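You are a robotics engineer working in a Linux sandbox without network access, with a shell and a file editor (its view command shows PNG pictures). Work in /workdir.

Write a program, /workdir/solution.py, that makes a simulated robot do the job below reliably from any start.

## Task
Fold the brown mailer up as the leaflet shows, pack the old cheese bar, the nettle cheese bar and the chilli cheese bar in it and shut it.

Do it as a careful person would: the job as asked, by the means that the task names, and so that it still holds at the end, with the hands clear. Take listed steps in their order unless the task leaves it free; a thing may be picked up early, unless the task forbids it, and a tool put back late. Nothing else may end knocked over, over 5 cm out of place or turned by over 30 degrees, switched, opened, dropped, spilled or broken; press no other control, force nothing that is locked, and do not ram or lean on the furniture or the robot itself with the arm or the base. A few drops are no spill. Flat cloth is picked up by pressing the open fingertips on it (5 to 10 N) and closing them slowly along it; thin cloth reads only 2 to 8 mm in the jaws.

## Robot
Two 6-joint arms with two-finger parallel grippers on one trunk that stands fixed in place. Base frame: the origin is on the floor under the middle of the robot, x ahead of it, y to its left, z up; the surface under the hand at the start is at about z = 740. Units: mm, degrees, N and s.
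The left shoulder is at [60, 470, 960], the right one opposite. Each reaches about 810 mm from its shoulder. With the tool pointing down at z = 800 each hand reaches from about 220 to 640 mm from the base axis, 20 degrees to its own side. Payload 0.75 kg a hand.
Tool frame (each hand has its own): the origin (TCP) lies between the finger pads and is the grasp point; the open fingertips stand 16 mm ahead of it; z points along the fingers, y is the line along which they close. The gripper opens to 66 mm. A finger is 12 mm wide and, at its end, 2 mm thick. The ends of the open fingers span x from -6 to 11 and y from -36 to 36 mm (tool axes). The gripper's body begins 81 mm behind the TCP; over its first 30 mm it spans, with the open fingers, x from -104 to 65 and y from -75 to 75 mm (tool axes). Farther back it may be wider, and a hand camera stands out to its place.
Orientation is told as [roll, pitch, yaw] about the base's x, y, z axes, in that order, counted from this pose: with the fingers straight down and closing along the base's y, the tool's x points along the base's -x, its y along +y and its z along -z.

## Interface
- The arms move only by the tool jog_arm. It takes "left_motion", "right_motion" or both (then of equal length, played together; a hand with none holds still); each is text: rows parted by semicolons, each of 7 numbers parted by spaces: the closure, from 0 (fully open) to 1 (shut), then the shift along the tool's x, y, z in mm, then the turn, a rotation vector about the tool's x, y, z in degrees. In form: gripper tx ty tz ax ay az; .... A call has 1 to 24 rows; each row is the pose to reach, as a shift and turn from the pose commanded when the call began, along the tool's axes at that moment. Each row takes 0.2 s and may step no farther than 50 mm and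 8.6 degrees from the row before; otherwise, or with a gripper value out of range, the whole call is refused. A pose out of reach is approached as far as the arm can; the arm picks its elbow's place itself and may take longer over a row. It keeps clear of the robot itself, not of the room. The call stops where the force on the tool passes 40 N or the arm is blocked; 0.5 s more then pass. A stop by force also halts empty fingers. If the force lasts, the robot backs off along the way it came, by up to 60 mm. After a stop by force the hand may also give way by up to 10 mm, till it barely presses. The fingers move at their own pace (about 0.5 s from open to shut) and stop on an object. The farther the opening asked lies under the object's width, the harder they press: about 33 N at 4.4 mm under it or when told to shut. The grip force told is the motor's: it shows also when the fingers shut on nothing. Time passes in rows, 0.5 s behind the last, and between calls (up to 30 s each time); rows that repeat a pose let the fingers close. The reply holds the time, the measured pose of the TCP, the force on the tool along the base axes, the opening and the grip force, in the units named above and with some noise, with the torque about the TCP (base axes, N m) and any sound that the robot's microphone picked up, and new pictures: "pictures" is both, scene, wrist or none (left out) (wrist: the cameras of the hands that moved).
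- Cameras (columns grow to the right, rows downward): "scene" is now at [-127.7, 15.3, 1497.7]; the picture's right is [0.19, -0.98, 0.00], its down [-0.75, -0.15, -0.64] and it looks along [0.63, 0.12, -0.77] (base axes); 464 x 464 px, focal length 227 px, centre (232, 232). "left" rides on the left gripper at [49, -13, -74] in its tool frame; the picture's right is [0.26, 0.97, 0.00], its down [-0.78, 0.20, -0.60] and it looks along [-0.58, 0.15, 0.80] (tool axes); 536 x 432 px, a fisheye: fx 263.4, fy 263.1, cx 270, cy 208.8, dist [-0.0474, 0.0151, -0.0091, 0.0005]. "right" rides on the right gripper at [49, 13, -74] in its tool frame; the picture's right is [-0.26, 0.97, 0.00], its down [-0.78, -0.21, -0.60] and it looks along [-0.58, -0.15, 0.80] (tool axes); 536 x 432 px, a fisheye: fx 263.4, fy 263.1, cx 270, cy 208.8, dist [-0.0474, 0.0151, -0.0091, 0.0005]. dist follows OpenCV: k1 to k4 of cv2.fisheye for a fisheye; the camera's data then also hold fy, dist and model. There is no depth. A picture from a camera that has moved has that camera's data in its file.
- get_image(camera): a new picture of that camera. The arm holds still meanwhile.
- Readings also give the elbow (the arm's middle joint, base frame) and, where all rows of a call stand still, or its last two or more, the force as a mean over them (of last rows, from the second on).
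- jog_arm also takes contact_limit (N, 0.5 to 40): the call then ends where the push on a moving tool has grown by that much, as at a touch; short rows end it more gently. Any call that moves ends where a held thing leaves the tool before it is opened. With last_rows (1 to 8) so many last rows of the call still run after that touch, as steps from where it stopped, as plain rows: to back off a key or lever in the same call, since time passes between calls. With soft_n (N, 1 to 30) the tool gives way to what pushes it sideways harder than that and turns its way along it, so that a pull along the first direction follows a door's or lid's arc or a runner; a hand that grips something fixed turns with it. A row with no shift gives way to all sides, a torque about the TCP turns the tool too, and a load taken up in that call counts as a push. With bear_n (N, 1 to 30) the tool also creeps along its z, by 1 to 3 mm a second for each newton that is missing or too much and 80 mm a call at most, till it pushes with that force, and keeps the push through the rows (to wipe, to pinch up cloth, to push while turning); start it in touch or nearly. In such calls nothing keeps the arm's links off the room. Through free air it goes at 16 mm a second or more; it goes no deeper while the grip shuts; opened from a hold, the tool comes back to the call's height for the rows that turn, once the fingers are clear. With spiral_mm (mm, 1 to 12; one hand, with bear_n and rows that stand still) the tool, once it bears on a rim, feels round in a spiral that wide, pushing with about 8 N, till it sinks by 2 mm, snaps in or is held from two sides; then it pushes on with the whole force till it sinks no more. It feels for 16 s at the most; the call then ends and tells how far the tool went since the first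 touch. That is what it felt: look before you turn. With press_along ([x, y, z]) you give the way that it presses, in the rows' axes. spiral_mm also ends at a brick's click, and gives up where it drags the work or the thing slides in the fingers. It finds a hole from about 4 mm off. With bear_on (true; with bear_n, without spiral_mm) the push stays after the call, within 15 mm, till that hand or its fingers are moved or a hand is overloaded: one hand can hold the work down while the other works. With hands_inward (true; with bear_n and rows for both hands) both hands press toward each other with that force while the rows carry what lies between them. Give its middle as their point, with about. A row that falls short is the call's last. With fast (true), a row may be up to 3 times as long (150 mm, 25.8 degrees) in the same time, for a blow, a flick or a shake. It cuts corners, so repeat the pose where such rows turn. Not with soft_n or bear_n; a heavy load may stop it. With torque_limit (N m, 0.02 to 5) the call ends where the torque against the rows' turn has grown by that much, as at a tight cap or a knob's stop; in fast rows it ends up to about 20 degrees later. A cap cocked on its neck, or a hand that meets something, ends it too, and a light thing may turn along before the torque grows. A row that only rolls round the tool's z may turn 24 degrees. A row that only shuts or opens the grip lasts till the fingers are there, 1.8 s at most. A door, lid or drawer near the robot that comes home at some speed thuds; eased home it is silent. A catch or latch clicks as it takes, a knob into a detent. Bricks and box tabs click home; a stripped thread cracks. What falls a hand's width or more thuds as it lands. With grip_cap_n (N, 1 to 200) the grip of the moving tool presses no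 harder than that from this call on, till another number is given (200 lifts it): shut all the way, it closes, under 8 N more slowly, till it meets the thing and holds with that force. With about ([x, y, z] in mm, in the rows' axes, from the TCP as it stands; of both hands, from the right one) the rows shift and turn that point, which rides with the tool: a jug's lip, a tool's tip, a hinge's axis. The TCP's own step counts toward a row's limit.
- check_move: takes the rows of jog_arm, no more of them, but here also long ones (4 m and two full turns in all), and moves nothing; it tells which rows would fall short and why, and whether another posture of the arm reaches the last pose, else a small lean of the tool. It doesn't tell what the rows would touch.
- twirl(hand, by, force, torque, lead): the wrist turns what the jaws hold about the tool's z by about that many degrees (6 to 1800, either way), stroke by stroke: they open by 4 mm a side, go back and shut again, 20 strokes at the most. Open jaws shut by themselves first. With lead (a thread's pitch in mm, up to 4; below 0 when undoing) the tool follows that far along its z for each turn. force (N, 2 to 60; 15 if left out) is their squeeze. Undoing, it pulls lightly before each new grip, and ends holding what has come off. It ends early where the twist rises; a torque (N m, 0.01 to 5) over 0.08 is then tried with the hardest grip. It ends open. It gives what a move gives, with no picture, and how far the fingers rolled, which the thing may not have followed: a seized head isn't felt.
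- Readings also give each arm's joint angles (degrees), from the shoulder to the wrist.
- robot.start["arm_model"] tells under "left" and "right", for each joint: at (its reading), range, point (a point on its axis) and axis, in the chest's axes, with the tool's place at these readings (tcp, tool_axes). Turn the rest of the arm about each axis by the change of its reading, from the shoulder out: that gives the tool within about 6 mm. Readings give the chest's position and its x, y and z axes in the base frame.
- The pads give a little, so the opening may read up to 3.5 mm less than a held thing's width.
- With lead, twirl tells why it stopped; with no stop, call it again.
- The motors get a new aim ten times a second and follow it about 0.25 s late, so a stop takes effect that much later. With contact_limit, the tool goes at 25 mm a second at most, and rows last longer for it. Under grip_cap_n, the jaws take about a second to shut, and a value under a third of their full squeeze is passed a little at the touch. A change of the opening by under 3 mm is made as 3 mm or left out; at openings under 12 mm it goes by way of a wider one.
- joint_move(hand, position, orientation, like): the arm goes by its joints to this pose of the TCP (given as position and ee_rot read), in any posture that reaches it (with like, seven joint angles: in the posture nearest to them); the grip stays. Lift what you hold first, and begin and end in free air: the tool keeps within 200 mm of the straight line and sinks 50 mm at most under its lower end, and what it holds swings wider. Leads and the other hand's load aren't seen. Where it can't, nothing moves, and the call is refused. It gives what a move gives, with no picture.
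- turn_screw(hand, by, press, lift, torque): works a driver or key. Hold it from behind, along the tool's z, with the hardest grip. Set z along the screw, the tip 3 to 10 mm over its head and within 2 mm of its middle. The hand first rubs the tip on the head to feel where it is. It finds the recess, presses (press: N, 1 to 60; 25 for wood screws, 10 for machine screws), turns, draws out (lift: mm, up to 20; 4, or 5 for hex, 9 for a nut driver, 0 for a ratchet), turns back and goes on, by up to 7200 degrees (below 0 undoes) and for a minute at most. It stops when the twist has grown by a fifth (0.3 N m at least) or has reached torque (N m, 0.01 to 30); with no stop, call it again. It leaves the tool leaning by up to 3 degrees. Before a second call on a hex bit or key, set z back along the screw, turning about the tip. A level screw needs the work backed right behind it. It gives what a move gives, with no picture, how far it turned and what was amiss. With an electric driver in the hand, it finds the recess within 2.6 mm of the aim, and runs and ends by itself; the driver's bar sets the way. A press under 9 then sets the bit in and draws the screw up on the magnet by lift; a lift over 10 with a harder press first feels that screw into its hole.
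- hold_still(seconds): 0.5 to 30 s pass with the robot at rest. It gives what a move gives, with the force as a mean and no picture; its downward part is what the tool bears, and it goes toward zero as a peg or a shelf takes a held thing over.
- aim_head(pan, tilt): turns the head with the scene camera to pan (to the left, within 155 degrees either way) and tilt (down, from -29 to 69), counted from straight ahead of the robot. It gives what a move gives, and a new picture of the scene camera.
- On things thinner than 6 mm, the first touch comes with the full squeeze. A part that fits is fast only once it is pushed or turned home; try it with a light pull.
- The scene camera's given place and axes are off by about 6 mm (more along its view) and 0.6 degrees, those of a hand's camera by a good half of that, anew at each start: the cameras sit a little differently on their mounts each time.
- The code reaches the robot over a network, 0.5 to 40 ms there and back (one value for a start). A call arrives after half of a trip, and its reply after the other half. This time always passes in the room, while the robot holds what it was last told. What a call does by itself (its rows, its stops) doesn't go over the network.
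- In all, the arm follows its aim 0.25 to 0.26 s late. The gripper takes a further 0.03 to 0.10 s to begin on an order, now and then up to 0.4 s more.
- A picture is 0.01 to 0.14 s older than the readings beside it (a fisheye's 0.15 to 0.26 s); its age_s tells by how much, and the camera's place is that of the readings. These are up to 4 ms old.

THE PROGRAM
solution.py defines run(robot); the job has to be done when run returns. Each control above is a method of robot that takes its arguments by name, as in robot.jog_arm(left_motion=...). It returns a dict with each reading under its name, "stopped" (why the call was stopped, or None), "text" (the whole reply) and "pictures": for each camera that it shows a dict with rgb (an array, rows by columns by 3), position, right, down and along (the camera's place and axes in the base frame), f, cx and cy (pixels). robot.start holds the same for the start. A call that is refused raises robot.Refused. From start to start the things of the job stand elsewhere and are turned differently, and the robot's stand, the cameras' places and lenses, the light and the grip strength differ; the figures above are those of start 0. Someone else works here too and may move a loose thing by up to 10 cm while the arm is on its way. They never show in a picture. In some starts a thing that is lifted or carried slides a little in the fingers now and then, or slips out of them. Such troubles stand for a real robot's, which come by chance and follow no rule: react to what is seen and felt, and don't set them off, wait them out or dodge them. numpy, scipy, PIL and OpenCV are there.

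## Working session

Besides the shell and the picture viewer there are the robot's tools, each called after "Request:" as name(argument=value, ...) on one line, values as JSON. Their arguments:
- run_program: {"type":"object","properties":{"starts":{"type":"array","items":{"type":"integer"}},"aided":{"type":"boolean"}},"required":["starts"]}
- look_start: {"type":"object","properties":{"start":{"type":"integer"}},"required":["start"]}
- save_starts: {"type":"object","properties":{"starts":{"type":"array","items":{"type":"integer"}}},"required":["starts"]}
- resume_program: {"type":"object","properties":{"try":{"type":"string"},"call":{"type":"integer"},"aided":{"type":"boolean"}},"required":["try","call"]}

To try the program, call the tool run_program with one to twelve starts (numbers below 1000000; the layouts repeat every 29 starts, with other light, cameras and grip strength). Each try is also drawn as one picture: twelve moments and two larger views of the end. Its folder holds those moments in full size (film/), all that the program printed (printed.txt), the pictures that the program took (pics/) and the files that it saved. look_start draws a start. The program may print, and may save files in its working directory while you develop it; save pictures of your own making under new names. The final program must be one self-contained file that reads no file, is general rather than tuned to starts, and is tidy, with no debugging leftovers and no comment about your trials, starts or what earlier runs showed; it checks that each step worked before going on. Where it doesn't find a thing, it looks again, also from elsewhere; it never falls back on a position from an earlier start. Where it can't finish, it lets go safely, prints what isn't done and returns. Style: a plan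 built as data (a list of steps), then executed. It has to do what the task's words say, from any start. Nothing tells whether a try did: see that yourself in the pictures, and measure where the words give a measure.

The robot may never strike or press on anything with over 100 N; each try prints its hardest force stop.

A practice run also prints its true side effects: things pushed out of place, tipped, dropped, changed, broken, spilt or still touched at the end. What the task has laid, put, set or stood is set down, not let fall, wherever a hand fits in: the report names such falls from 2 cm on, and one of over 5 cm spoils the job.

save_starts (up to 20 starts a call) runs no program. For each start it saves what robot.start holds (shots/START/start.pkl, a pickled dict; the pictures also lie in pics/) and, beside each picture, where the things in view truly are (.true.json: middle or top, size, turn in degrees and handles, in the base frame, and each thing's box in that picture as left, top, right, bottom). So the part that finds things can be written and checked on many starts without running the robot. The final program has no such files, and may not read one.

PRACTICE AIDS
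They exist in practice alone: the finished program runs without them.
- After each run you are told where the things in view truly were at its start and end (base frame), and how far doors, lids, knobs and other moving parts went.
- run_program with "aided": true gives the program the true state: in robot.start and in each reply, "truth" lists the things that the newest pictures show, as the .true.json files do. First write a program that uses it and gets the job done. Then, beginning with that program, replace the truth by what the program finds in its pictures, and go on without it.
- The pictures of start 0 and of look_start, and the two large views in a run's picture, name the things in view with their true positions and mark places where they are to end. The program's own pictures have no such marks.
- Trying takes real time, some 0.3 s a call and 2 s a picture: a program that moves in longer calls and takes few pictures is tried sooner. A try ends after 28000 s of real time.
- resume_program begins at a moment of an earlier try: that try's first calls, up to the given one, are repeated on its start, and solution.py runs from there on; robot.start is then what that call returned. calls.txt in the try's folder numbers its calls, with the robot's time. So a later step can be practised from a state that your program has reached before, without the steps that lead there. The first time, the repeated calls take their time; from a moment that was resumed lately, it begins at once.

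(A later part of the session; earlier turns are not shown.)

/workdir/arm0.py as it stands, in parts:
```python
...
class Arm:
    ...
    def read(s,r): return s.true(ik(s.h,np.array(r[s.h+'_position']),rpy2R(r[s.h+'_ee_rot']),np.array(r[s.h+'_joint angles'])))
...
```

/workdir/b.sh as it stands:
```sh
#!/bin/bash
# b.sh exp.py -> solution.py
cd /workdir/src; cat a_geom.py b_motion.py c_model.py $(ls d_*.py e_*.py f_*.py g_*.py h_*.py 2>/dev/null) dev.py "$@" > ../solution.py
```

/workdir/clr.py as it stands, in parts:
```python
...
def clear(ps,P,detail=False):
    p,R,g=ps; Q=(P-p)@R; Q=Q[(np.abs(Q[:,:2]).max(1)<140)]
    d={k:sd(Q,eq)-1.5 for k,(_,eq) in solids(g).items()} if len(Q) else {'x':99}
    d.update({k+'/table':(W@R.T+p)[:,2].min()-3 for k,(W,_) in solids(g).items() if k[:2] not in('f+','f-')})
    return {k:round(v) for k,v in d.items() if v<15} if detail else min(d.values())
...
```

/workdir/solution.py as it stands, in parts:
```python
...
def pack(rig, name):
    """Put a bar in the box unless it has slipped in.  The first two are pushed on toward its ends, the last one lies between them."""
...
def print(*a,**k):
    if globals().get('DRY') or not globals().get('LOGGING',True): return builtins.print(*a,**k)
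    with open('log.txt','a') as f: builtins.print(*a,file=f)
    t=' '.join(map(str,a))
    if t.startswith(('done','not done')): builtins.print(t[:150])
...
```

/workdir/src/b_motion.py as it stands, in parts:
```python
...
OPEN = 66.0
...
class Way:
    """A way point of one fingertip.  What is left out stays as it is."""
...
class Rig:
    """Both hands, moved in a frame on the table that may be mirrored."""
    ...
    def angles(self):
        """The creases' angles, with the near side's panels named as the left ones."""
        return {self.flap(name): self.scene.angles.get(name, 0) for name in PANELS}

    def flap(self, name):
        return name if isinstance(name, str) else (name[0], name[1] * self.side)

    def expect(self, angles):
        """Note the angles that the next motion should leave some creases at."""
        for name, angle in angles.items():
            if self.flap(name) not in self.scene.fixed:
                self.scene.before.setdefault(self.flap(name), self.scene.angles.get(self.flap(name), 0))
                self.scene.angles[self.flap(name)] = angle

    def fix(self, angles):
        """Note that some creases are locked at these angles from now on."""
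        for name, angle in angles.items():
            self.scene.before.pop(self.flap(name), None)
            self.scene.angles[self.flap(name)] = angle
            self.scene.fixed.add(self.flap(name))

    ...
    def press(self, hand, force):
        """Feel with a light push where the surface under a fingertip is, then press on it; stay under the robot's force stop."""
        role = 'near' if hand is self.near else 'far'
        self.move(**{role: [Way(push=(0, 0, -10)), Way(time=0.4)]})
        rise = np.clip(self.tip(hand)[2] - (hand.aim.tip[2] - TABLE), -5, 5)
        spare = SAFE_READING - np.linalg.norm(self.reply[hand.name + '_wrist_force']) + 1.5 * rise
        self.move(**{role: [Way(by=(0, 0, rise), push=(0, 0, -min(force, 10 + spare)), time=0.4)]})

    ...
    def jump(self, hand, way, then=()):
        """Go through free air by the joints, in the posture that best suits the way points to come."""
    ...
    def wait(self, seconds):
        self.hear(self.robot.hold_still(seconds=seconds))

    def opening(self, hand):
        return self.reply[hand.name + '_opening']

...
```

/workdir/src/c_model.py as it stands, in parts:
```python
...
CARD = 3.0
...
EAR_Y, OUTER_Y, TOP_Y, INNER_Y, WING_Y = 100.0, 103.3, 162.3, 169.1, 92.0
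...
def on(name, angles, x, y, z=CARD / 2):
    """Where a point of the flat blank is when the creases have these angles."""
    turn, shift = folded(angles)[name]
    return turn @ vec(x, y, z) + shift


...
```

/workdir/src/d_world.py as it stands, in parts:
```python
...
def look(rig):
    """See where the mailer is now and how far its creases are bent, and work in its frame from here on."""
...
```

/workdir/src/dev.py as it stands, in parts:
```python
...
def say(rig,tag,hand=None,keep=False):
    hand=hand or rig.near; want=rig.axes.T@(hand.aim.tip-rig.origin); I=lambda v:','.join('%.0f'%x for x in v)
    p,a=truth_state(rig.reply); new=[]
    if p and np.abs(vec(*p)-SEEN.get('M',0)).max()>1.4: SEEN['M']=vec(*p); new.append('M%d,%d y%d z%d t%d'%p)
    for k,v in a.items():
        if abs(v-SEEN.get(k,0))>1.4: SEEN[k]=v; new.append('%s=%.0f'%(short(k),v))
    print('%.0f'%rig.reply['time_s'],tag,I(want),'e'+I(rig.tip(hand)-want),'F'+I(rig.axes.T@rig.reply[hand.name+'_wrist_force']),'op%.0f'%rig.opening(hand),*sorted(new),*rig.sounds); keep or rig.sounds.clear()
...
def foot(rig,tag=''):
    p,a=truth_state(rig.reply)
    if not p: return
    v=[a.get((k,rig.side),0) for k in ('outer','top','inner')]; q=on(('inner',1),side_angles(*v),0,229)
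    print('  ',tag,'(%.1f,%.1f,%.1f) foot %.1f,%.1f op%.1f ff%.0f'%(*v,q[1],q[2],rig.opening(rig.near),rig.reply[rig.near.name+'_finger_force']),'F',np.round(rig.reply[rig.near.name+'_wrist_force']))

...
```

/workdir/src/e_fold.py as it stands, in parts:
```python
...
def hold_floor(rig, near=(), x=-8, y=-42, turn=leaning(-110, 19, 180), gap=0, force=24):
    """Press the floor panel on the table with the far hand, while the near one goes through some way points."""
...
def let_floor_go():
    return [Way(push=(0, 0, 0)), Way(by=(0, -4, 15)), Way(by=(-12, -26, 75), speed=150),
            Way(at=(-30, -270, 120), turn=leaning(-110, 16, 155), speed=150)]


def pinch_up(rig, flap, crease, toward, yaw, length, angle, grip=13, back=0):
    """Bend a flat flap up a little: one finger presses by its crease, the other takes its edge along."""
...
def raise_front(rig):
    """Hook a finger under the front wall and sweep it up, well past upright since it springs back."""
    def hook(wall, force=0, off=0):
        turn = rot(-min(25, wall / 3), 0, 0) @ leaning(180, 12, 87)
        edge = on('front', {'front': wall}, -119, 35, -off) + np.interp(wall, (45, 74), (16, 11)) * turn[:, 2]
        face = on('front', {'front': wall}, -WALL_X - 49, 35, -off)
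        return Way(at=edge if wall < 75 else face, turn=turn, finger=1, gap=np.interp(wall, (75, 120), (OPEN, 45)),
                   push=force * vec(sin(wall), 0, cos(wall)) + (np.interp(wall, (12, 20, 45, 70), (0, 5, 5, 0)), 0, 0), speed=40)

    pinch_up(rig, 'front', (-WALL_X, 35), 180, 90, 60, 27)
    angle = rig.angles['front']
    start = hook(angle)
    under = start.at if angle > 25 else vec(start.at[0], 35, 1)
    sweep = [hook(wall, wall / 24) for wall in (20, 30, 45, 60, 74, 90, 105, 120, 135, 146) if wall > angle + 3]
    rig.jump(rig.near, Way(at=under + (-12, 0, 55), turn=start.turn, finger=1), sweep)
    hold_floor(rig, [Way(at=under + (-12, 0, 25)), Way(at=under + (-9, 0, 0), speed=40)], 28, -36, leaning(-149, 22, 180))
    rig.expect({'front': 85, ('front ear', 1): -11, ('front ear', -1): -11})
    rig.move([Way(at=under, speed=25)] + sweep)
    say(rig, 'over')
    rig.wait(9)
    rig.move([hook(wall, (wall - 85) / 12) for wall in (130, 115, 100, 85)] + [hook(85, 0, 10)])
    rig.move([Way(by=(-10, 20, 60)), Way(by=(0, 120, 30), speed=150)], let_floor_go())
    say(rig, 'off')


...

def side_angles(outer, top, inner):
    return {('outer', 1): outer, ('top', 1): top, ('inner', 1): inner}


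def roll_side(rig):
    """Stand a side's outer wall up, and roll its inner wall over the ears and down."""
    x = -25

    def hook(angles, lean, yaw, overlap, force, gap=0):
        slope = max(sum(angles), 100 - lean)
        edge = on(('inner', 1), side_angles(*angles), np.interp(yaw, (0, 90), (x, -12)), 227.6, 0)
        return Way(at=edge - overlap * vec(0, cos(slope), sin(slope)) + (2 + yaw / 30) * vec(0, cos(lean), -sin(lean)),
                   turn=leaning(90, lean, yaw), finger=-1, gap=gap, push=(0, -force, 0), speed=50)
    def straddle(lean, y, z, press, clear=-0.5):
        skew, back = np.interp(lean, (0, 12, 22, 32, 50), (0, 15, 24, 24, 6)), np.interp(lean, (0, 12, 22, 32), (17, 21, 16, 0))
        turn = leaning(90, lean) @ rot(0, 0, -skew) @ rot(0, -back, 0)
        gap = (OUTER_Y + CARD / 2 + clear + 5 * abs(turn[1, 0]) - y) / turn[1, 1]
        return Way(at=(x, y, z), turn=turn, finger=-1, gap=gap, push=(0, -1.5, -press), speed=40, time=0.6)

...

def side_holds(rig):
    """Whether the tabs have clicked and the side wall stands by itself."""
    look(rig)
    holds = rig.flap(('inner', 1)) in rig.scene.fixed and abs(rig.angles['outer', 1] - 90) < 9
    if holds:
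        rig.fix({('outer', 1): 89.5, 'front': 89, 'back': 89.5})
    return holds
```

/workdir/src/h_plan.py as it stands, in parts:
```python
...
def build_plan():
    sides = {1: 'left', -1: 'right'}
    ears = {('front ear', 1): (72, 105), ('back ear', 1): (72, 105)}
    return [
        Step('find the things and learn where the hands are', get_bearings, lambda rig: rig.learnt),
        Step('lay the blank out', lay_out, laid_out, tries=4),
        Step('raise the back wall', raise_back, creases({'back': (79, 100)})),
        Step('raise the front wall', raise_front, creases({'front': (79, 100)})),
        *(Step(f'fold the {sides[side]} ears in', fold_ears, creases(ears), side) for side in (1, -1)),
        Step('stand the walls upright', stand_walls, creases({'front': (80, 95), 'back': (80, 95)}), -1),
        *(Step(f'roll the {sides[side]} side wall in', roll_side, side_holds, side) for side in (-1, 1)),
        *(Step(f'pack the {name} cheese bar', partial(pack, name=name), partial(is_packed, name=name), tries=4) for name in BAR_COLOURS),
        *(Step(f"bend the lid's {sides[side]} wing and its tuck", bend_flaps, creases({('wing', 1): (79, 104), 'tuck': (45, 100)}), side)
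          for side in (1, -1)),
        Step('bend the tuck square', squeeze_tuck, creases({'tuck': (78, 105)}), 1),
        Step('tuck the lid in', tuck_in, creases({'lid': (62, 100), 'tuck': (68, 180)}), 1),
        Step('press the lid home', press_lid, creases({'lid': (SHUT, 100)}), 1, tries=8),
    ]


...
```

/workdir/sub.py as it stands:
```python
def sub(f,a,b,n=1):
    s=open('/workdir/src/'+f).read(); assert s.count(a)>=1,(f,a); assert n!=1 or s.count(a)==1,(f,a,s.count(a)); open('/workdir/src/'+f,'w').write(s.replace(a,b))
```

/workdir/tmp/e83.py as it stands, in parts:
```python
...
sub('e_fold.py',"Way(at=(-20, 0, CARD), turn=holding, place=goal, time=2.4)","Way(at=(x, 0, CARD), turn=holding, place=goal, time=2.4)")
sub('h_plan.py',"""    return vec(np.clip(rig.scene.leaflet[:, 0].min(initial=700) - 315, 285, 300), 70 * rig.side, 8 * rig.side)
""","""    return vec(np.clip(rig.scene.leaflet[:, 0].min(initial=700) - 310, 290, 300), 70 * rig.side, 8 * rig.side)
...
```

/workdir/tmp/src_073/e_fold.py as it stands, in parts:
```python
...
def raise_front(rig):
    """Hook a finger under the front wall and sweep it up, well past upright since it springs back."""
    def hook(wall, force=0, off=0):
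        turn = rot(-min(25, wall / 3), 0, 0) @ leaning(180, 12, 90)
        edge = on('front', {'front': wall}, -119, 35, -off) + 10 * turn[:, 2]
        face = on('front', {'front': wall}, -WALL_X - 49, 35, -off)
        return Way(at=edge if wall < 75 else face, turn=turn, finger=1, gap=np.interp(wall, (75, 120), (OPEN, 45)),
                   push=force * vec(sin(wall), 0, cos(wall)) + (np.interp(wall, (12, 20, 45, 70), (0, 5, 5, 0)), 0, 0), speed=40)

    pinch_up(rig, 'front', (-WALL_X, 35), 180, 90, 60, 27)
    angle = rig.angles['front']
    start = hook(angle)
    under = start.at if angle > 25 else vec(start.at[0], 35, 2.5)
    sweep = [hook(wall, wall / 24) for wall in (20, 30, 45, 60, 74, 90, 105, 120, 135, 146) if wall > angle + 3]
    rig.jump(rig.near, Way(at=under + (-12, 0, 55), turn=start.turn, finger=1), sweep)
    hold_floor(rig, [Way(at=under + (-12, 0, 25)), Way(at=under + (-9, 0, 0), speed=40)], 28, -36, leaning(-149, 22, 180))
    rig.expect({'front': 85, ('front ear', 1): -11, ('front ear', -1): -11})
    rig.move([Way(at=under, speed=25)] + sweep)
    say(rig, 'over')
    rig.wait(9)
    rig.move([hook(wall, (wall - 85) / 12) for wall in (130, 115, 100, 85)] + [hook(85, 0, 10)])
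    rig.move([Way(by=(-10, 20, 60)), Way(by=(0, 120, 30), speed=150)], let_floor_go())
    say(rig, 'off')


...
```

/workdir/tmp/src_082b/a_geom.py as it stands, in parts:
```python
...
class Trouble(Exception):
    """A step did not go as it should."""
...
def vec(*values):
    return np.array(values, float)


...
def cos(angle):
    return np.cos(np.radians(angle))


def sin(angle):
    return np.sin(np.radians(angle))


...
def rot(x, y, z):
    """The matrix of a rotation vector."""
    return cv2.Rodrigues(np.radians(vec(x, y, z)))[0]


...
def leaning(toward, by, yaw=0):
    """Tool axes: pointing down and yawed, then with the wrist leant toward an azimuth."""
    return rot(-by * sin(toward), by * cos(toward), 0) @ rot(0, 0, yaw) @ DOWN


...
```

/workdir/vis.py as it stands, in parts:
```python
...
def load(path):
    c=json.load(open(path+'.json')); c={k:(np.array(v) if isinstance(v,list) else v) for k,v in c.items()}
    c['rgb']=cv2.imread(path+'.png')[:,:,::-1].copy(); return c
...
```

```bash
cd /workdir && cp -r src tmp/src_086
cat > tmp/walls.py <<'E'
import glob,pickle,re,sys
G={'DRY':1}; exec(open('solution.py').read(),G)
for d in sorted(sum((glob.glob('runs/%s_start*'%r) for r in sys.argv[1:]),[])):
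    L=open(d+'/log.txt').read().split('\n')
    b=[l for l in L if ' bent -25' in l]
    if not b: continue
    t=float(b[0].split()[0]); A={}; hist=[]
    for f in sorted(glob.glob(d+'/keep*_look.pkl')):
        k=pickle.load(open(f,'rb'))
        if k['time']>t: break
        p,a=G['truth_state']({'truth':k['truth']}); A.update(a); hist.append('%.0f/%.0f'%(a.get('front',-1),a.get('back',-1)))
    lead=re.findall(r'lead (-?1)',' '.join(l for l in L if 'raise the back' in l))[0]
    fb=[l for l in L if re.match(r'\d+ (front|back) ',l)]
    print(d[5:],'lead',lead,'Rfe%.0f Rbe%.0f'%(A['front ear',-1],A['back ear',-1]),re.findall(r'e\S+',b[0].split('53 ')[1])[0],re.findall(r'R[tf]e?=\d+',b[0]),[x for l in fb for x in re.findall(r' [fb]=\d+',l)], 'pl %.0f,%.0f,%.0f'%tuple(k['place']))
E
python3 tmp/walls.py 082 086
```

```text
082_start14 lead -1 Rfe89 Rbe87 e2,-0,3 ['Rfe=100', 'Rt=77'] [' f=86', ' b=84'] pl 374,-9,3
082_start15 lead -1 Rfe92 Rbe87 e1,0,-3 ['Rfe=89', 'Rt=97'] [' f=87', ' b=84'] pl 371,-4,9
082_start17 lead -1 Rfe86 Rbe87 e1,0,-3 ['Rfe=89', 'Rt=97'] [' f=86', ' b=84'] pl 370,-2,8
082_start18 lead -1 Rfe88 Rbe87 e2,-2,6 ['Rfe=105', 'Rt=76'] [' f=86', ' b=84'] pl 373,-1,7
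082_start21 lead -1 Rfe91 Rbe87 e1,-0,-1 ['Rfe=94', 'Rt=88'] [' f=86', ' b=84'] pl 379,4,8
082_start23 lead -1 Rfe88 Rbe87 e1,-1,-2 ['Rfe=89', 'Rt=96'] [' f=86', ' b=85'] pl 373,-7,5
082_start24 lead -1 Rfe93 Rbe87 e2,-2,4 ['Rfe=103', 'Rt=78'] [' f=86', ' b=84'] pl 381,-2,5
082_start26 lead 1 Rfe89 Rbe87 e1,2,-3 ['Rt=97'] [' f=86', ' b=85'] pl 371,13,-5
082_start27 lead -1 Rfe89 Rbe87 e0,0,0 ['Rfe=95', 'Rt=84'] [' f=87', ' b=84'] pl 369,-7,8
082_start28 lead 1 Rfe87 Rbe87 e0,-1,-0 ['Rfe=94', 'Rt=86'] [' f=85', ' b=84'] pl 375,12,-2
086_start32 lead -1 Rfe87 Rbe87 e2,-3,5 ['Rfe=102', 'Rt=75'] [' f=84', ' b=84'] pl 381,-4,3
086_start34 lead 1 Rfe88 Rbe87 e2,1,1 ['Rfe=92', 'Rt=81'] [' f=84', ' b=83'] pl 376,8,-2
086_start36 lead 1 Rfe88 Rbe87 e2,-2,6 ['Rfe=108', 'Rt=77'] [' f=86', ' b=83'] pl 374,7,-0
086_start40 lead -1 Rfe87 Rbe88 e2,-1,6 ['Rfe=110', 'Rt=75'] [' f=86', ' b=84'] pl 383,-87,4
086_start41 lead -1 Rfe88 Rbe87 e1,-1,0 ['Rfe=93', 'Rt=81'] [' f=87', ' b=83'] pl 379,-6,1
086_start44 lead -1 Rfe87 Rbe87 e3,-2,8 ['Rfe=113', 'Rt=73'] [' f=84', ' b=84'] pl 379,-2,5
086_start45 lead 1 Rfe88 Rbe88 e2,-1,7 ['Rfe=108', 'Rt=74'] [' f=85', ' b=84'] pl 384,2,-3
086_start47 lead 1 Rfe87 Rbe86 e3,-3,9 ['Rfe=113', 'Rt=74'] [' f=84', ' b=84'] pl 377,9,-7
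086_start49 lead 1 Rfe87 Rbe88 e2,-1,6 ['Rfe=104', 'Rt=74'] [' f=84', ' b=84'] pl 376,4,-6
086_start51 lead 1 Rfe86 Rbe87 e1,-1,2 ['Rfe=95', 'Rt=86'] [' f=85', ' b=84'] pl 383,6,-2
086_start54 lead -1 Rfe86 Rbe87 e2,-2,5 ['Rfe=104', 'Rt=75'] [' f=85', ' b=84'] pl 385,-1,4
086_start56 lead -1 Rfe87 Rbe87 e1,2,-0 ['Rt=90'] [' f=85', ' b=84'] pl 380,-3,2
```

```bash
cd /workdir && awk '$2>298 && $2<318' runs/086_start40/calls.txt | cut -c1-150; echo; awk '$2>755 && $2<772' runs/086_start44/calls.txt | cut -c1-150; ls runs/086_start40/film | head -20 | tr '\n' ' '
```

```text
218 298.2 s jog_arm
219 301.8 s jog_arm
220 306.3 s hold_still
221 307.3 s jog_arm
222 308.6 s jog_arm
223 310.2 s jog_arm
224 311.3 s jog_arm
225 312.7 s jog_arm
226 314.2 s jog_arm
227 315.3 s jog_arm
228 316.9 s joint_move

512 756.7 s jog_arm
513 757.8 s jog_arm
514 758.7 s jog_arm
515 760.1 s jog_arm
516 761.4 s jog_arm
517 762.9 s jog_arm
518 764.0 s jog_arm
519 765.3 s jog_arm
520 766.8 s jog_arm
521 767.9 s jog_arm
522 769.0 s joint_move
523 770.0 s joint_move
524 771.2 s joint_move
00_0s.png 01_40s.png 02_74s.png 03_113s.png 04_181s.png 05_293s.png 06_411s.png 07_578s.png 08_717s.png 09_858s.png 10_924s.png 11_1032s.png 
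```

```bash
cd /workdir && cat > src/x1.py <<'E'

_move=Rig.move
def move(self,near=(),far=(),**k):
    if len(near)==10 and not far:
        _move(self,near[:5]); say(self,'c5')
        for i,w in enumerate(near[5:]):
            _move(self,[w]); say(self,'w%d'%i)
    else: _move(self,near,far,**k)
Rig.move=move
E
python3 res.py 086_start47 8 1 "roll the right side wall in" x1.py
```

```text
086_start47 roll the right side wall in call 376
```

Request:
resume_program(try="runs/086_start47", call=376, aided=true)

```text
start 47: the program ran to its end; ended at 785 s after 146 calls; force stops 2, the hardest at 44 N; side effects: cheese mailer right inner is still touched; picture: runs/087_start47/film.png
truly, at the start (base frame, mm): brown mailer middle [339.0, -81.0, 741.0], turned -112.0 degrees; old cheese bar middle [521.0, 151.0, 749.0], turned 89.0 degrees; brown mailer inside top [342.0, -83.0, 743.0], turned -112.0 degrees; nettle cheese bar middle [410.0, 226.0, 749.0], turned -131.0 degrees; chilli cheese bar middle [314.0, -443.0, 749.0], turned 0.0 degrees; brown mailer left front ear middle [304.0, 68.0, 741.0], turned to -0.0 degrees (shut 90.0, open 0.0); brown mailer left outer wall middle [388.0, 42.0, 741.0], turned to -0.0 degrees (shut 90.0, open 0.0); brown mailer left wall top middle [400.0, 73.0, 741.0], turned to 0.0 degrees (shut 90.0, open 0.0); brown mailer left inner wall middle [412.0, 103.0, 741.0], turned to 0.0 degrees (shut 90.0, open 0.0); brown mailer left back ear middle [466.0, 3.0, 741.0], turned to 0.0 degrees (shut 90.0, open 0.0); brown mailer front wall middle [257.0, -49.0, 741.0], turned to 0.0 degrees (shut 90.0, open 0.0); brown mailer right lid wing middle [460.0, -253.0, 741.0], turned to 0.0 degrees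 (shut 90.0, open 0.0); brown mailer back wall middle [421.0, -114.0, 741.0], turned to -0.0 degrees (shut 90.0, open 0.0); brown mailer right back ear middle [373.0, -231.0, 741.0], turned to 0.0 degrees (shut 90.0, open 0.0); brown mailer left lid wing middle [545.0, -41.0, 741.0], turned to 0.0 degrees (shut 90.0, open 0.0); brown mailer right inner wall middle [265.0, -266.0, 741.0], turned to 0.0 degrees (shut 90.0, open 0.0)
truly, at the end (base frame, mm): brown mailer middle [188.0, -439.0, 1118.0], turned -65.0 degrees; old cheese bar middle [517.0, 361.0, 749.0], turned 138.0 degrees; brown mailer inside top [191.0, -442.0, 1116.0], turned -65.0 degrees; nettle cheese bar middle [575.0, 441.0, 749.0], turned -152.0 degrees; chilli cheese bar middle [314.0, -443.0, 749.0], turned 0.0 degrees; brown mailer right wall top middle [259.0, -494.0, 1244.0], turned to 47.4 degrees (shut 90.0, open 0.0); brown mailer right inner wall middle [278.0, -477.0, 1225.0], turned to 47.0 degrees (shut 90.0, open 0.0); brown mailer right outer wall middle [233.0, -491.0, 1225.0], turned to 39.3 degrees (shut 90.0, open 0.0); brown mailer right front ear middle [229.0, -446.0, 1221.0], turned to 87.4 degrees (shut 90.0, open 0.0); brown mailer right lid wing middle [344.0, -527.0, 1163.0], turned to 1.3 degrees (shut 90.0, open 0.0); brown mailer front wall middle [199.0, -378.0, 1148.0], turned to 84.1 degrees (shut 90.0, open 0.0); brown mailer back wall middle [233.0, -484.0, 1082.0], turned to 74.2 degrees (shut 90.0, open 0.0); brown mailer lid middle [318.0, -475.0, 1065.0], turned to -0.3 degrees (shut 90.0, open 0.0); brown mailer tuck flap middle [399.0, -467.0, 1049.0], turned to 0.0 degrees (shut 90.0, open 0.0); brown mailer left front ear middle [185.0, -351.0, 1046.0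], turned to 84.1 degrees (shut 90.0, open 0.0); brown mailer left back ear middle [209.0, -414.0, 1007.0], turned to 83.9 degrees (shut 90.0, open 0.0)
truly, parts that move: brown mailer left front ear turns from 90 (shut) to 0 (open) degrees: -0 at the start, -14.7 to 143.4 on the way, 84.1 at the end; brown mailer left outer wall turns from 90 (shut) to 0 (open) degrees: -0 at the start, -0 to 2.9 on the way, 2.9 at the end; brown mailer left wall top turns from 90 (shut) to 0 (open) degrees: 0 at the start, -0.5 to 2.7 on the way, 1.1 at the end; brown mailer left inner wall turns from 90 (shut) to 0 (open) degrees: 0 at the start, -0.4 to 2.4 on the way, 1.2 at the end; brown mailer left back ear turns from 90 (shut) to 0 (open) degrees: 0 at the start, -18.1 to 143.6 on the way, 83.9 at the end; brown mailer front wall turns from 90 (shut) to 0 (open) degrees: 0 at the start, 0 to 141.8 on the way, 84.1 at the end; brown mailer right lid wing turns from 90 (shut) to 0 (open) degrees: 0 at the start, 0 to 1.9 on the way, 1.3 at the end; brown mailer back wall turns from 90 (shut) to 0 (open) degrees: -0 at the start, -0 to 143.3 on the way, 74.2 at the end
not done: roll the right side wall in
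```

```bash
cd /workdir && cut -c1-150 runs/087_start47/log.txt | head -32
```

```text
== 579 roll the right side wall in lead 1
592 pinch -8,166,3 e0,2,-0 F-1,3,26 op59 Lbe=85 Lfe=85 M372,7 y-7 z742 t0 Rbe=86 Rfe=87 Rw=2
600 lifted -8,166,3 e0,5,1 F-4,9,31 op55 Ri=32
616 LOOK 377,9,-7 d0.5,0.9,0.2 m0.96/1257 Rbe=82(86) Ri=17(14)
632 hold -8,-42,4 e-1,3,0 F2,4,18 op0 M373,10 y-7 z741 t0 Ri=14 b=83 f=84
638 c5 -22,126,83 e0,-2,2 F-5,4,3 op0 Ri=24 Ro=69 Rt=7
639 w0 -25,108,76 e1,-2,3 F-3,5,4 op30 Rbe=88 Rfe=89 Ri=21 Ro=85 Rt=5
640 w1 -25,96,73 e1,1,-1 F-6,9,7 op22 Rbe=105 Rfe=108 Ri=22 Ro=92 Rt=11
642 w2 -25,90,69 e1,1,0 F-4,9,11 op26 M373,12 y-7 z741 t0 Rbe=111 Rfe=118 Ri=25 Rt=38
643 w3 -25,86,61 e1,-1,2 F-4,7,13 op32 Rt=74
644 w4 -25,85,53 e2,-3,10 F-7,10,21 op33
644 bent -25,85,53 e2,-3,10 F-7,10,21 op33
   shut (90.3,68.4,111.6) foot 97.0,3.1 op8.3 ff26 F [5. 9. 0.]
   light (90.3,69.3,110.7) foot 96.9,3.0 op9.4 ff3 F [-5. -7.  6.]
   open (88.3,62.7,93.3) foot 73.1,9.8 op30.1 ff1 F [ 2.  4. -5.]
669 ridge -24,97,58 e-10,12,-23 F2,-4,6 op8 M425,-126 y265 z743 t2 Rbe=90 Rfe=90 Ri=115 Ro=90 Rt=65 f=82 l=-7
   pressed (90.2,64.2,115.6) foot 97.0,3.5 op8.3 ff19 F [ 0. -0. -6.]
roll the right side wall in: stopped in row 8 (right hand): the force on the tool passed its limit at 44 N (the readings are from after the stop); the
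701 LOOK 359,18,-10 d-0.5,1.3,-0.3 m0.92/1264 Rbe=82(86) Ro=52 Rt=37(44) Ri=75(64)
== 701 roll the right side wall in lead 1
718 hold -8,-42,4 e2,1,0 F8,7,16 op0 M356,19 y-10 z741 t0 Ri=64 Ro=53 Rt=44 f=84 l=-0
723 c5 -22,126,83 e-1,-2,2 F-3,5,3 op0 Rbe=86 Rfe=87
725 w0 -25,108,76 e-3,-8,11 F-6,8,15 op28 Rbe=105 Rfe=100 Ri=55 Ro=62 Rt=61
726 w1 -25,96,73 e-2,-7,9 F-4,8,12 op20 Rbe=127 Rfe=123 Ri=53 Ro=75 b=90 f=90
727 w2 -25,90,69 e-2,-6,13 F-7,13,26 op21 Rbe=133 Rfe=88 Ri=44 Ro=79 Rt=68 b=92 f=84
728 w3 -25,86,61 e-2,-14,24 F-6,6,30 op26 Rbe=89 Rfe=89 Ri=13 Ro=88 Rt=89 b=84
roll the right side wall in: stopped in row 3 (right hand): the force on the tool passed its limit at 40 N (the readings are from after the stop); the
754 LOOK 356,-125,-46 d23.4,-37.2,4.2 m0.09/1130 Rfe=84(89) Rbe=82(90) Ro=77(87) Rt=28(53) Ri=56
roll the right side wall in: the left hand cannot reach
== 769 roll the right side wall in lead 1
roll the right side wall in: the right hand cannot reach
roll the right side wall in: the left hand cannot reach
```

```bash
cd /workdir && python3 - <<'E'
s=open('src/e_fold.py').read()
a=s.index('def roll_side(rig):'); b=s.index('def side_holds(rig):')
new='''def straddle(lean, y, z, press, clear=-0.5, drag=-1.5):
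    """The way point with one fingertip on the inner wall and the other one behind the outer wall."""
    skew, back = np.interp(lean, (0, 12, 22, 32, 50), (0, 15, 24, 24, 6)), np.interp(lean, (0, 12, 22, 32), (17, 21, 16, 0))
    turn = leaning(90, lean) @ rot(0, 0, -skew) @ rot(0, -back, 0)
    gap = (OUTER_Y + CARD / 2 + clear + 5 * abs(turn[1, 0]) - y) / turn[1, 1]
    return Way(at=(SIDE_X, y, z), turn=turn, finger=-1, gap=gap, push=(0, drag, -press), speed=40, time=0.6)


def curl_side(rig, then):
    """Hook the shut fingers under the flat side flap and sweep it up till its inner wall leans over the ears."""
    def hook(angles, lean, yaw, overlap, force, gap=0):
        slope = max(sum(angles), 100 - lean)
        edge = on(('inner', 1), side_angles(*angles), np.interp(yaw, (0, 90), (SIDE_X, -12)), 227.6, 0)
        return Way(at=edge - overlap * vec(0, cos(slope), sin(slope)) + (2 + yaw / 30) * vec(0, cos(lean), -sin(lean)),
                   turn=leaning(90, lean, yaw), finger=-1, gap=gap, push=(0, -force, 0), speed=50)

    pinch_up(rig, ('inner', 1), (-8, INNER_Y), 90, 180, 58.5, 30, back=5)
    start = hook((0, 0, 13), 40, 90, 5, 0)
    curl = [Way(at=(*start.at[:2] - (0, 2), 5.3), speed=25),
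            hook((5, 3, 20), 40, 90, 16, 3), hook((12, 11, 30), 40, 90, 19, 3), hook((28, 10, 27), 42, 90, 22, 2),
            hook((48, 9, 26), 46, 60, 26, 2), hook((68, 8, 24), 50, 20, 36, 2), hook((84, 7, 24), 52, 0, 48, 2, 30),
            straddle(52, 96, 73, 2, 4)]
    rig.jump(rig.near, Way(at=start.at + (0, 40, 70), turn=start.turn, finger=0), curl + then)
    hold_floor(rig, [Way(at=start.at + (0, 14, 20), gap=0), Way(at=(*start.at[:2] + (0, 10), 5.3), speed=40)])
    return curl


def lift_side(rig, then):
    """Stand up the outer wall of a side that has been rolled before and has sprung back."""
    def behind(outer, off):
        spot = on(('outer', 1), {('outer', 1): outer}, SIDE_X, OUTER_Y + np.interp(outer, (50, 86), (36, 48)), -off)
        return Way(at=spot, turn=then[0].turn, finger=1, gap=OPEN, speed=40)

    outer = min(rig.angles['outer', 1], 86)
    lift = [behind(angle, 0) for angle in np.linspace(outer, 86, 4)]
    start = behind(outer, 12)
    rig.jump(rig.near, Way(at=start.at + (0, 50, 40), turn=start.turn, finger=1), lift + then)
    hold_floor(rig, [Way(gap=OPEN, time=0.6), start])
    return lift


def roll_side(rig):
    """Stand a side's outer wall up, and roll its inner wall over the ears and down."""
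    bend = [straddle(52, 90, 69, 6, 4), straddle(52, 94, 66, 6, 3.5, 1),        # easing the outer wall back lets the ears follow it
            straddle(52, 91, 60, 8, 2, 0), straddle(52, 88, 52, 8, 0.5, 0)]
    down = [straddle(40, 78, 42, 4), straddle(25, 74, 30, 3), straddle(10, 72, 20, 2), straddle(-3, 73, 19, 1)]
    if not side_stands(rig):
        raising = (lift_side if rig.angles['inner', 1] > 40 else curl_side)(rig, bend + down)
        rig.expect(side_angles(90, 80, 100))
        rig.move(raising + bend)
        say(rig, 'bent', keep=True)
        rig.wait(3)
        rig.move(far=let_floor_go())
        rig.move(down)
    else:
        rig.jump(rig.near, Way(at=(SIDE_X - 17, 100, 90), turn=ASTRIDE, finger=0))
        rig.move([Way(gap=30, time=0.6), Way(at=(SIDE_X, 100.3, 21))])
    rig.sounds.clear()
    sink_tabs(rig)
    look(rig)
    if side_stands(rig):
        press_ridge(rig)


def sink_tabs(rig):
    """With the fingers astride a rolled wall: squeeze its tabs over their slots and let them in."""
    rig.move([Way(at=(SIDE_X, 100.3, 21), turn=ASTRIDE, finger=0, gap=9, grip=0, push=(0, 0, 0), time=1.4), Way()], grip_cap_n=200)
    foot(rig, 'shut')
    if not 5 < rig.opening(rig.near) < 14:
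        raise Trouble('the fingers do not hold a rolled wall')
    rig.move([Way(time=0.6), Way(at=(SIDE_X + 2, 100.3, 12), push=(0, 0, -3), time=1.2), Way(time=0.6)], grip_cap_n=3)
    foot(rig, 'light')
    rig.move([Way(gap=30, push=(0, 0, 0), time=0.6), Way(time=0.4), Way(by=(-17, 0, 85)), Way(by=(0, 100, 30), speed=150)], grip_cap_n=200)
    foot(rig, 'open')
    rig.expect(side_angles(90, 80, 100))


def press_ridge(rig):
    """Press a rolled wall down with the shut fingers till its tabs click home."""
    ridge = vec(-24, 97, 63)
    rig.jump(rig.near, Way(at=ridge + (0, 30, 55), turn=leaning(90, 4, 90), finger=0), [Way(at=ridge)])
    rig.move([Way(gap=0, time=0.8), Way(at=ridge + (0, 0, 12)), Way(at=ridge, speed=25)])
    rig.press(rig.near, 25)
    say(rig, 'ridge', keep=True)
    rig.move([Way(time=0.4), Way(push=(0, 0, 0), time=0.5), Way(by=(0, 0, 25)), Way(by=(0, 120, 40), speed=150)])
    foot(rig, 'pressed')
    if any('click' in sound for sound in rig.sounds):
        rig.fix({('top', 1): 87, ('inner', 1): 92, ('front ear', 1): 90, ('back ear', 1): 90})


def side_stands(rig):
    return abs(rig.angles['outer', 1] - 90) < 9


'''
s=s[:a]+new+s[b:]
s=s.replace("holds = rig.flap(('inner', 1)) in rig.scene.fixed and abs(rig.angles['outer', 1] - 90) < 9","holds = rig.flap(('inner', 1)) in rig.scene.fixed and side_stands(rig)")
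s=s.replace('''def side_angles(outer''','''SIDE_X = -25        # where along a side wall the fingers work
ASTRIDE = leaning(90, -3) @ rot(0, -17, 0)


def side_angles(outer''')
s=s.replace("vec(start.at[0], 35, 1)","vec(start.at[0], 35, 2.5)")
open('src/e_fold.py','w').write(s)
from sub import sub
sub('h_plan.py',"roll_side, side_holds, side) for","roll_side, side_holds, side, tries=5) for")
E
cat > src/x1.py <<'E'

_move=Rig.move
def move(self,near=(),far=(),**k):
    if len(near) in (12,8) and not far and near[-1].push is not None:
        _move(self,near[:-4]); say(self,'c')
        for i,w in enumerate(near[-4:]):
            _move(self,[w]); say(self,'w%d'%i)
    else: _move(self,near,far,**k)
Rig.move=move
E
./b.sh && python3 dry2.py 0 15 2>&1 | tail -4; python3 res.py 086_start47 8 2 "roll the right side wall in" x1.py
```

```text
0 lead 1 t1023 c547 cpu7 moved nettle [460.  440.  -33.7] | moved chilli [ 560.  -260.    -9.4] | drop [np.float64(2.7), np.float64(2.7)] | done 
      raise the fron/base:6
15 lead -1 t1062 c571 cpu8 moved old [440.  440.  -33.9] | moved nettle [560.  260.    9.4] | moved chilli [ 480.  -400.   -21.7] | drop [np.float64(2.7), np.float64(2.7)] | done 
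      raise the fron/base:6
086_start47 roll the right side wall in call 376
```

Request:
resume_program(try="runs/086_start47", call=376, aided=true)

```text
start 47: the program ran to its end; ended at 825 s after 170 calls; force stops 0; side effects: none; picture: runs/088_start47/film.png
truly, at the start (base frame, mm): brown mailer middle [339.0, -81.0, 741.0], turned -112.0 degrees; old cheese bar middle [521.0, 151.0, 749.0], turned 89.0 degrees; brown mailer inside top [342.0, -83.0, 743.0], turned -112.0 degrees; nettle cheese bar middle [410.0, 226.0, 749.0], turned -131.0 degrees; chilli cheese bar middle [314.0, -443.0, 749.0], turned 0.0 degrees; brown mailer left front ear middle [304.0, 68.0, 741.0], turned to -0.0 degrees (shut 90.0, open 0.0); brown mailer left outer wall middle [388.0, 42.0, 741.0], turned to -0.0 degrees (shut 90.0, open 0.0); brown mailer left wall top middle [400.0, 73.0, 741.0], turned to 0.0 degrees (shut 90.0, open 0.0); brown mailer left inner wall middle [412.0, 103.0, 741.0], turned to 0.0 degrees (shut 90.0, open 0.0); brown mailer left back ear middle [466.0, 3.0, 741.0], turned to 0.0 degrees (shut 90.0, open 0.0); brown mailer front wall middle [257.0, -49.0, 741.0], turned to 0.0 degrees (shut 90.0, open 0.0); brown mailer right lid wing middle [460.0, -253.0, 741.0], turned to 0.0 degrees (shut 90.0, open 0.0); brown mailer back wall middle [421.0, -114.0, 741.0], turned to -0.0 degrees (shut 90.0, open 0.0); brown mailer right back ear middle [373.0, -231.0, 741.0], turned to 0.0 degrees (shut 90.0, open 0.0); brown mailer left lid wing middle [545.0, -41.0, 741.0], turned to 0.0 degrees (shut 90.0, open 0.0); brown mailer right inner wall middle [265.0, -266.0, 741.0], turned to 0.0 degrees (shut 90.0, open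 0.0)
truly, at the end (base frame, mm): brown mailer middle [381.0, 7.0, 741.0], turned -96.0 degrees; old cheese bar middle [517.0, 361.0, 749.0], turned 138.0 degrees; brown mailer inside top [385.0, 7.0, 743.0], turned -96.0 degrees; nettle cheese bar middle [575.0, 441.0, 749.0], turned -152.0 degrees; chilli cheese bar middle [314.0, -443.0, 749.0], turned 0.0 degrees; brown mailer left lid wing middle [453.0, 113.0, 859.0], turned to 0.2 degrees (shut 90.0, open 0.0); brown mailer right lid wing middle [428.0, -113.0, 859.0], turned to 1.4 degrees (shut 90.0, open 0.0); brown mailer left wall top middle [392.0, 107.0, 801.0], turned to 87.1 degrees (shut 90.0, open 0.0); brown mailer right wall top middle [370.0, -93.0, 801.0], turned to 89.1 degrees (shut 90.0, open 0.0); brown mailer left outer wall middle [392.0, 110.0, 771.0], turned to 89.5 degrees (shut 90.0, open 0.0); brown mailer left inner wall middle [391.0, 103.0, 772.0], turned to 92.2 degrees (shut 90.0, open 0.0); brown mailer left back ear middle [425.0, 103.0, 770.0], turned to 89.5 degrees (shut 90.0, open 0.0); brown mailer right outer wall middle [369.0, -96.0, 771.0], turned to 89.5 degrees (shut 90.0, open 0.0); brown mailer left front ear middle [359.0, 110.0, 770.0], turned to 89.5 degrees (shut 90.0, open 0.0); brown mailer right inner wall middle [370.0, -89.0, 772.0], turned to 90.2 degrees (shut 90.0, open 0.0); brown mailer right back ear middle [403.0, -96.0, 770.0], turned to 89.5 degrees (shut 90.0, open 0.0)
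truly, parts that move: brown mailer left front ear turns from 90 (shut) to 0 (open) degrees: -0 at the start, -0 to 90.1 on the way, 89.5 at the end; brown mailer left outer wall turns from 90 (shut) to 0 (open) degrees: -0 at the start, -0.1 to 90.5 on the way, 89.5 at the end; brown mailer left wall top turns from 90 (shut) to 0 (open) degrees: 0 at the start, -0.2 to 98.9 on the way, 87.1 at the end; brown mailer left inner wall turns from 90 (shut) to 0 (open) degrees: 0 at the start, 0 to 105.8 on the way, 92.2 at the end; brown mailer left back ear turns from 90 (shut) to 0 (open) degrees: 0 at the start, 0 to 90.1 on the way, 89.5 at the end; brown mailer front wall turns from 90 (shut) to 0 (open) degrees: 0 at the start, 0 to 89.2 on the way, 89.2 at the end; brown mailer right lid wing turns from 90 (shut) to 0 (open) degrees: 0 at the start, 0 to 1.5 on the way, 1.4 at the end; brown mailer back wall turns from 90 (shut) to 0 (open) degrees: -0 at the start, -0 to 89.3 on the way, 89.3 at the end
done
```

```bash
cd /workdir && cut -c1-150 $(ls -d runs/0*_start47 | tail -1)/log.txt | head -60
```

```text
== 579 roll the right side wall in lead 1
592 pinch -8,166,3 e0,2,-0 F-1,2,27 op59 Lbe=85 Lfe=85 M372,7 y-7 z742 t0 Rbe=86 Rfe=87 Rw=2
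600 lifted -8,166,3 e0,5,1 F-5,9,31 op55 Ri=32
616 LOOK 377,9,-7 d0.4,0.8,0.1 m0.95/1254 Rbe=82(86) Ri=17(14)
632 hold -8,-42,4 e-2,2,0 F2,3,17 op0 M373,10 y-7 z741 t0 Ri=14 b=83 f=84
639 c -25,96,73 e1,1,-1 F-5,10,7 op21 M373,12 y-6 z741 t0 Rbe=102 Rfe=105 Ri=21 Ro=92 Rt=9
640 w0 -25,90,69 e1,1,1 F-5,8,13 op32 Rbe=111 Rfe=119 Ri=26 Rt=31
641 w1 -25,94,66 e1,-2,4 F3,-3,9 op25 Rbe=98 Rfe=99 Rt=34
642 w2 -25,91,60 e1,-2,3 F-2,3,11 op25 Rbe=91 Rfe=90 Ro=90 Rt=79
644 w3 -25,88,52 e1,-4,5 F-3,1,14 op30 Ri=38 Rt=88
644 bent -25,88,52 e1,-4,5 F-3,1,14 op30
   shut (90.3,70.4,109.7) foot 97.0,2.8 op8.3 ff29 F [ 4.  8. -3.]
   light (90.4,81.2,99.2) foot 97.0,1.6 op9.4 ff4 F [-5. -7. 12.]
   open (89.6,81.3,97.9) foot 95.7,1.7 op30.3 ff0 F [ 4.  7. -1.]
680 LOOK 381,11,-6 d0.2,0.9,0.0 m0.93/1248 Rfe=83(90) Rbe=81(90) Ro=89 Rt=58(81) Ri=116(98)
688 ridge -24,97,63 e-0,-0,-0 F0,0,32 op0 M377,12 y-6 z742 t0 Rbe=90 Ri=91 b=88 f=88 click, click
   pressed (89.5,89.1,90.2) foot 95.8,0.8 op0.0 ff22 F [ 6.  4. -1.]
703 LOOK 380,10,-6 d0.9,0.8,0.1 m0.94/1173 Lfe=81(84)
== 703 roll the left side wall in lead 1
718 pinch -8,166,3 e1,2,-0 F-4,3,27 op58 click, click
726 lifted -8,166,3 e1,3,0 F-3,3,26 op55 Li=32
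742 LOOK 381,8,-6 d0.5,1.1,-0.1 m0.94/1129 Lfe=80(84) Li=15
756 hold -8,-42,4 e-2,1,0 F1,2,24 op0 Li=13 M377,9 y-6 z741 t0
764 c -25,96,73 e2,3,-1 F-8,8,6 op21 Lbe=90 Lfe=90 Li=25 Lo=90 Lt=12
765 w0 -25,90,69 e3,2,0 F-5,6,9 op32 Li=29 Lt=39
766 w1 -25,94,66 e3,-1,2 F-0,-0,8 op25 Lo=88 Lt=47
767 w2 -25,91,60 e3,1,-1 F-2,1,9 op25 Lo=87 Lt=90
768 w3 -25,88,52 e3,-0,1 F-6,4,12 op30 Li=31 Lt=99
768 bent -25,88,52 e3,-0,1 F-6,4,12 op30
   shut (90.3,74.5,105.8) foot 97.1,2.4 op8.5 ff28 F [ 4. -8. -3.]
   light (90.3,80.5,99.8) foot 96.9,1.7 op9.4 ff4 F [-4.  5.  8.]
   open (89.6,80.6,98.6) foot 95.8,1.8 op30.4 ff0 F [ 6. -6. -2.]
802 LOOK 385,6,-6 d0.7,0.6,-0.4 m0.94/1101 Lfe=83(90) Lbe=83(90) Lo=87 Lt=62(81) Li=125(99)
811 ridge -24,97,63 e-0,2,-0 F-4,4,28 op0 Li=92 Lo=90 Lt=87 M381,7 y-6 z742 t0 click, click
   pressed (89.5,87.1,92.2) foot 95.8,1.0 op0.0 ff22 F [ 6. -4. -2.]
825 LOOK 385,6,-6 d0.8,0.6,-0.3 m0.93/1017 
done
```

```bash
cd /workdir && python3 - <<'E'
from sub import sub
sub('e_fold.py',"straddle(52, 94, 66, 6, 3.5, 1),  ","straddle(52, 94, 66, 6, 4, 1),  ")
sub('e_fold.py',"straddle(52, 91, 60, 8, 2, 0), straddle(52, 88, 52, 8, 0.5, 0)]","straddle(52, 91, 60, 8, 3, 0), straddle(52, 88, 52, 8, 2, 0)]")
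E
cat > src/x1.py <<'E'

_move=Rig.move; NN=[0]
def move(self,near=(),far=(),**k):
    if len(near) in (12,8) and not far and near[-1].push is not None:
        NN[0]+=1
        if NN[0]==1: near=near[:-4]+[straddle(52, 90, 69, 6), straddle(52, 88, 65, 7), straddle(52, 86, 61, 8), straddle(52, 85, 53, 8)]
        _move(self,near[:-4]); say(self,'c')
        for i,w in enumerate(near[-4:]):
            _move(self,[w]); say(self,'w%d'%i)
    else: _move(self,near,far,**k)
Rig.move=move
E
python3 res.py 086_start47 8 1 "roll the right side wall in" x1.py
```

```text
086_start47 roll the right side wall in call 376
```

Request:
resume_program(try="runs/086_start47", call=376, aided=true)

```text
start 47: the program ran to its end; ended at 705 s after 86 calls; force stops 0; side effects: none; picture: runs/089_start47/film.png
truly, at the start (base frame, mm): brown mailer middle [339.0, -81.0, 741.0], turned -112.0 degrees; old cheese bar middle [521.0, 151.0, 749.0], turned 89.0 degrees; brown mailer inside top [342.0, -83.0, 743.0], turned -112.0 degrees; nettle cheese bar middle [410.0, 226.0, 749.0], turned -131.0 degrees; chilli cheese bar middle [314.0, -443.0, 749.0], turned 0.0 degrees; brown mailer left front ear middle [304.0, 68.0, 741.0], turned to -0.0 degrees (shut 90.0, open 0.0); brown mailer left outer wall middle [388.0, 42.0, 741.0], turned to -0.0 degrees (shut 90.0, open 0.0); brown mailer left wall top middle [400.0, 73.0, 741.0], turned to 0.0 degrees (shut 90.0, open 0.0); brown mailer left inner wall middle [412.0, 103.0, 741.0], turned to 0.0 degrees (shut 90.0, open 0.0); brown mailer left back ear middle [466.0, 3.0, 741.0], turned to 0.0 degrees (shut 90.0, open 0.0); brown mailer front wall middle [257.0, -49.0, 741.0], turned to 0.0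 degrees (shut 90.0, open 0.0); brown mailer right lid wing middle [460.0, -253.0, 741.0], turned to 0.0 degrees (shut 90.0, open 0.0); brown mailer back wall middle [421.0, -114.0, 741.0], turned to -0.0 degrees (shut 90.0, open 0.0); brown mailer right back ear middle [373.0, -231.0, 741.0], turned to 0.0 degrees (shut 90.0, open 0.0); brown mailer left lid wing middle [545.0, -41.0, 741.0], turned to 0.0 degrees (shut 90.0, open 0.0); brown mailer right inner wall middle [265.0, -266.0, 741.0], turned to 0.0 degrees (shut 90.0, open 0.0)
truly, at the end (base frame, mm): brown mailer middle [378.0, 9.0, 741.0], turned -97.0 degrees; old cheese bar middle [517.0, 361.0, 749.0], turned 138.0 degrees; brown mailer inside top [382.0, 8.0, 743.0], turned -97.0 degrees; nettle cheese bar middle [575.0, 441.0, 749.0], turned -152.0 degrees; chilli cheese bar middle [314.0, -443.0, 749.0], turned 0.0 degrees; brown mailer right lid wing middle [428.0, -111.0, 859.0], turned to 1.4 degrees (shut 90.0, open 0.0); brown mailer left lid wing middle [454.0, 115.0, 859.0], turned to 0.2 degrees (shut 90.0, open 0.0); brown mailer right wall top middle [367.0, -91.0, 801.0], turned to 90.0 degrees (shut 90.0, open 0.0); brown mailer left inner wall middle [401.0, 206.0, 742.0], turned to 0.7 degrees (shut 90.0, open 0.0); brown mailer left wall top middle [397.0, 174.0, 742.0], turned to 0.6 degrees (shut 90.0, open 0.0); brown mailer right outer wall middle [366.0, -94.0, 771.0], turned to 89.5 degrees (shut 90.0, open 0.0); brown mailer left back ear middle [424.0, 107.0, 771.0], turned to 84.4 degrees (shut 90.0, open 0.0); brown mailer left front ear middle [356.0, 115.0, 771.0], turned to 84.4 degrees (shut 90.0, open 0.0); brown mailer right inner wall middle [367.0, -87.0,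 771.0], turned to 89.3 degrees (shut 90.0, open 0.0); brown mailer right back ear middle [400.0, -94.0, 771.0], turned to 89.5 degrees (shut 90.0, open 0.0); brown mailer right front ear middle [333.0, -87.0, 771.0], turned to 89.5 degrees (shut 90.0, open 0.0)
truly, parts that move: brown mailer left front ear turns from 90 (shut) to 0 (open) degrees: -0 at the start, -0 to 84.8 on the way, 84.4 at the end; brown mailer left outer wall turns from 90 (shut) to 0 (open) degrees: -0 at the start, -0 to -0 on the way, 0 at the end; brown mailer left wall top turns from 90 (shut) to 0 (open) degrees: 0 at the start, 0 to 0.8 on the way, 0.6 at the end; brown mailer left inner wall turns from 90 (shut) to 0 (open) degrees: 0 at the start, 0 to 0.9 on the way, 0.7 at the end; brown mailer left back ear turns from 90 (shut) to 0 (open) degrees: 0 at the start, 0 to 84.7 on the way, 84.4 at the end; brown mailer front wall turns from 90 (shut) to 0 (open) degrees: 0 at the start, 0 to 87.6 on the way, 87.6 at the end; brown mailer right lid wing turns from 90 (shut) to 0 (open) degrees: 0 at the start, 0 to 1.5 on the way, 1.4 at the end; brown mailer back wall turns from 90 (shut) to 0 (open) degrees: -0 at the start, -0 to 87.6 on the way, 87.6 at the end
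done
```

```bash
cd /workdir && cut -c1-150 $(ls -d runs/0*_start47 | tail -1)/log.txt | tail -n +6 | head -60
```

```text
639 c -25,96,73 e1,1,-1 F-5,9,8 op21 Rbe=102 Rfe=106 Ri=22 Ro=92 Rt=10
641 w0 -25,90,69 e1,1,1 F-5,10,12 op25 Rbe=111 Rfe=119 Ri=25 Rt=32
642 w1 -25,88,65 e1,-0,0 F-3,5,10 op26 Rbe=107 Rfe=112 Rt=66
643 w2 -25,86,61 e1,-0,2 F-4,7,12 op31 Rbe=105 Rfe=110 Rt=75
644 w3 -25,85,53 e2,-3,9 F-5,10,20 op32 Ri=28
644 bent -25,85,53 e2,-3,9 F-5,10,20 op32
   shut (90.3,69.5,110.6) foot 97.0,2.9 op8.3 ff29 F [ 4.  9. -3.]
   light (90.3,75.0,105.2) foot 96.9,2.3 op9.4 ff4 F [-6. -8.  9.]
   open (89.7,74.4,104.7) foot 95.8,2.5 op30.4 ff0 F [ 3.  6. -1.]
681 LOOK 383,10,-6 d0.0,1.2,-0.5 m0.95/1287 Rfe=80(90) Rbe=80(90) Ro=88 Rt=64(74) Ri=115(105)
691 ridge -24,97,64 e-1,-0,-1 F2,-5,28 op0 M379,11 y-6 z742 t0 Rbe=90 Rfe=90 Ri=91 Ro=90 Rt=88 b=88 f=88 click, click
   pressed (89.5,90.0,89.3) foot 95.8,0.7 op0.0 ff22 F [ 6.  6. -1.]
705 LOOK 382,8,-6 d0.4,0.7,0.5 m0.95/1182 
done
```

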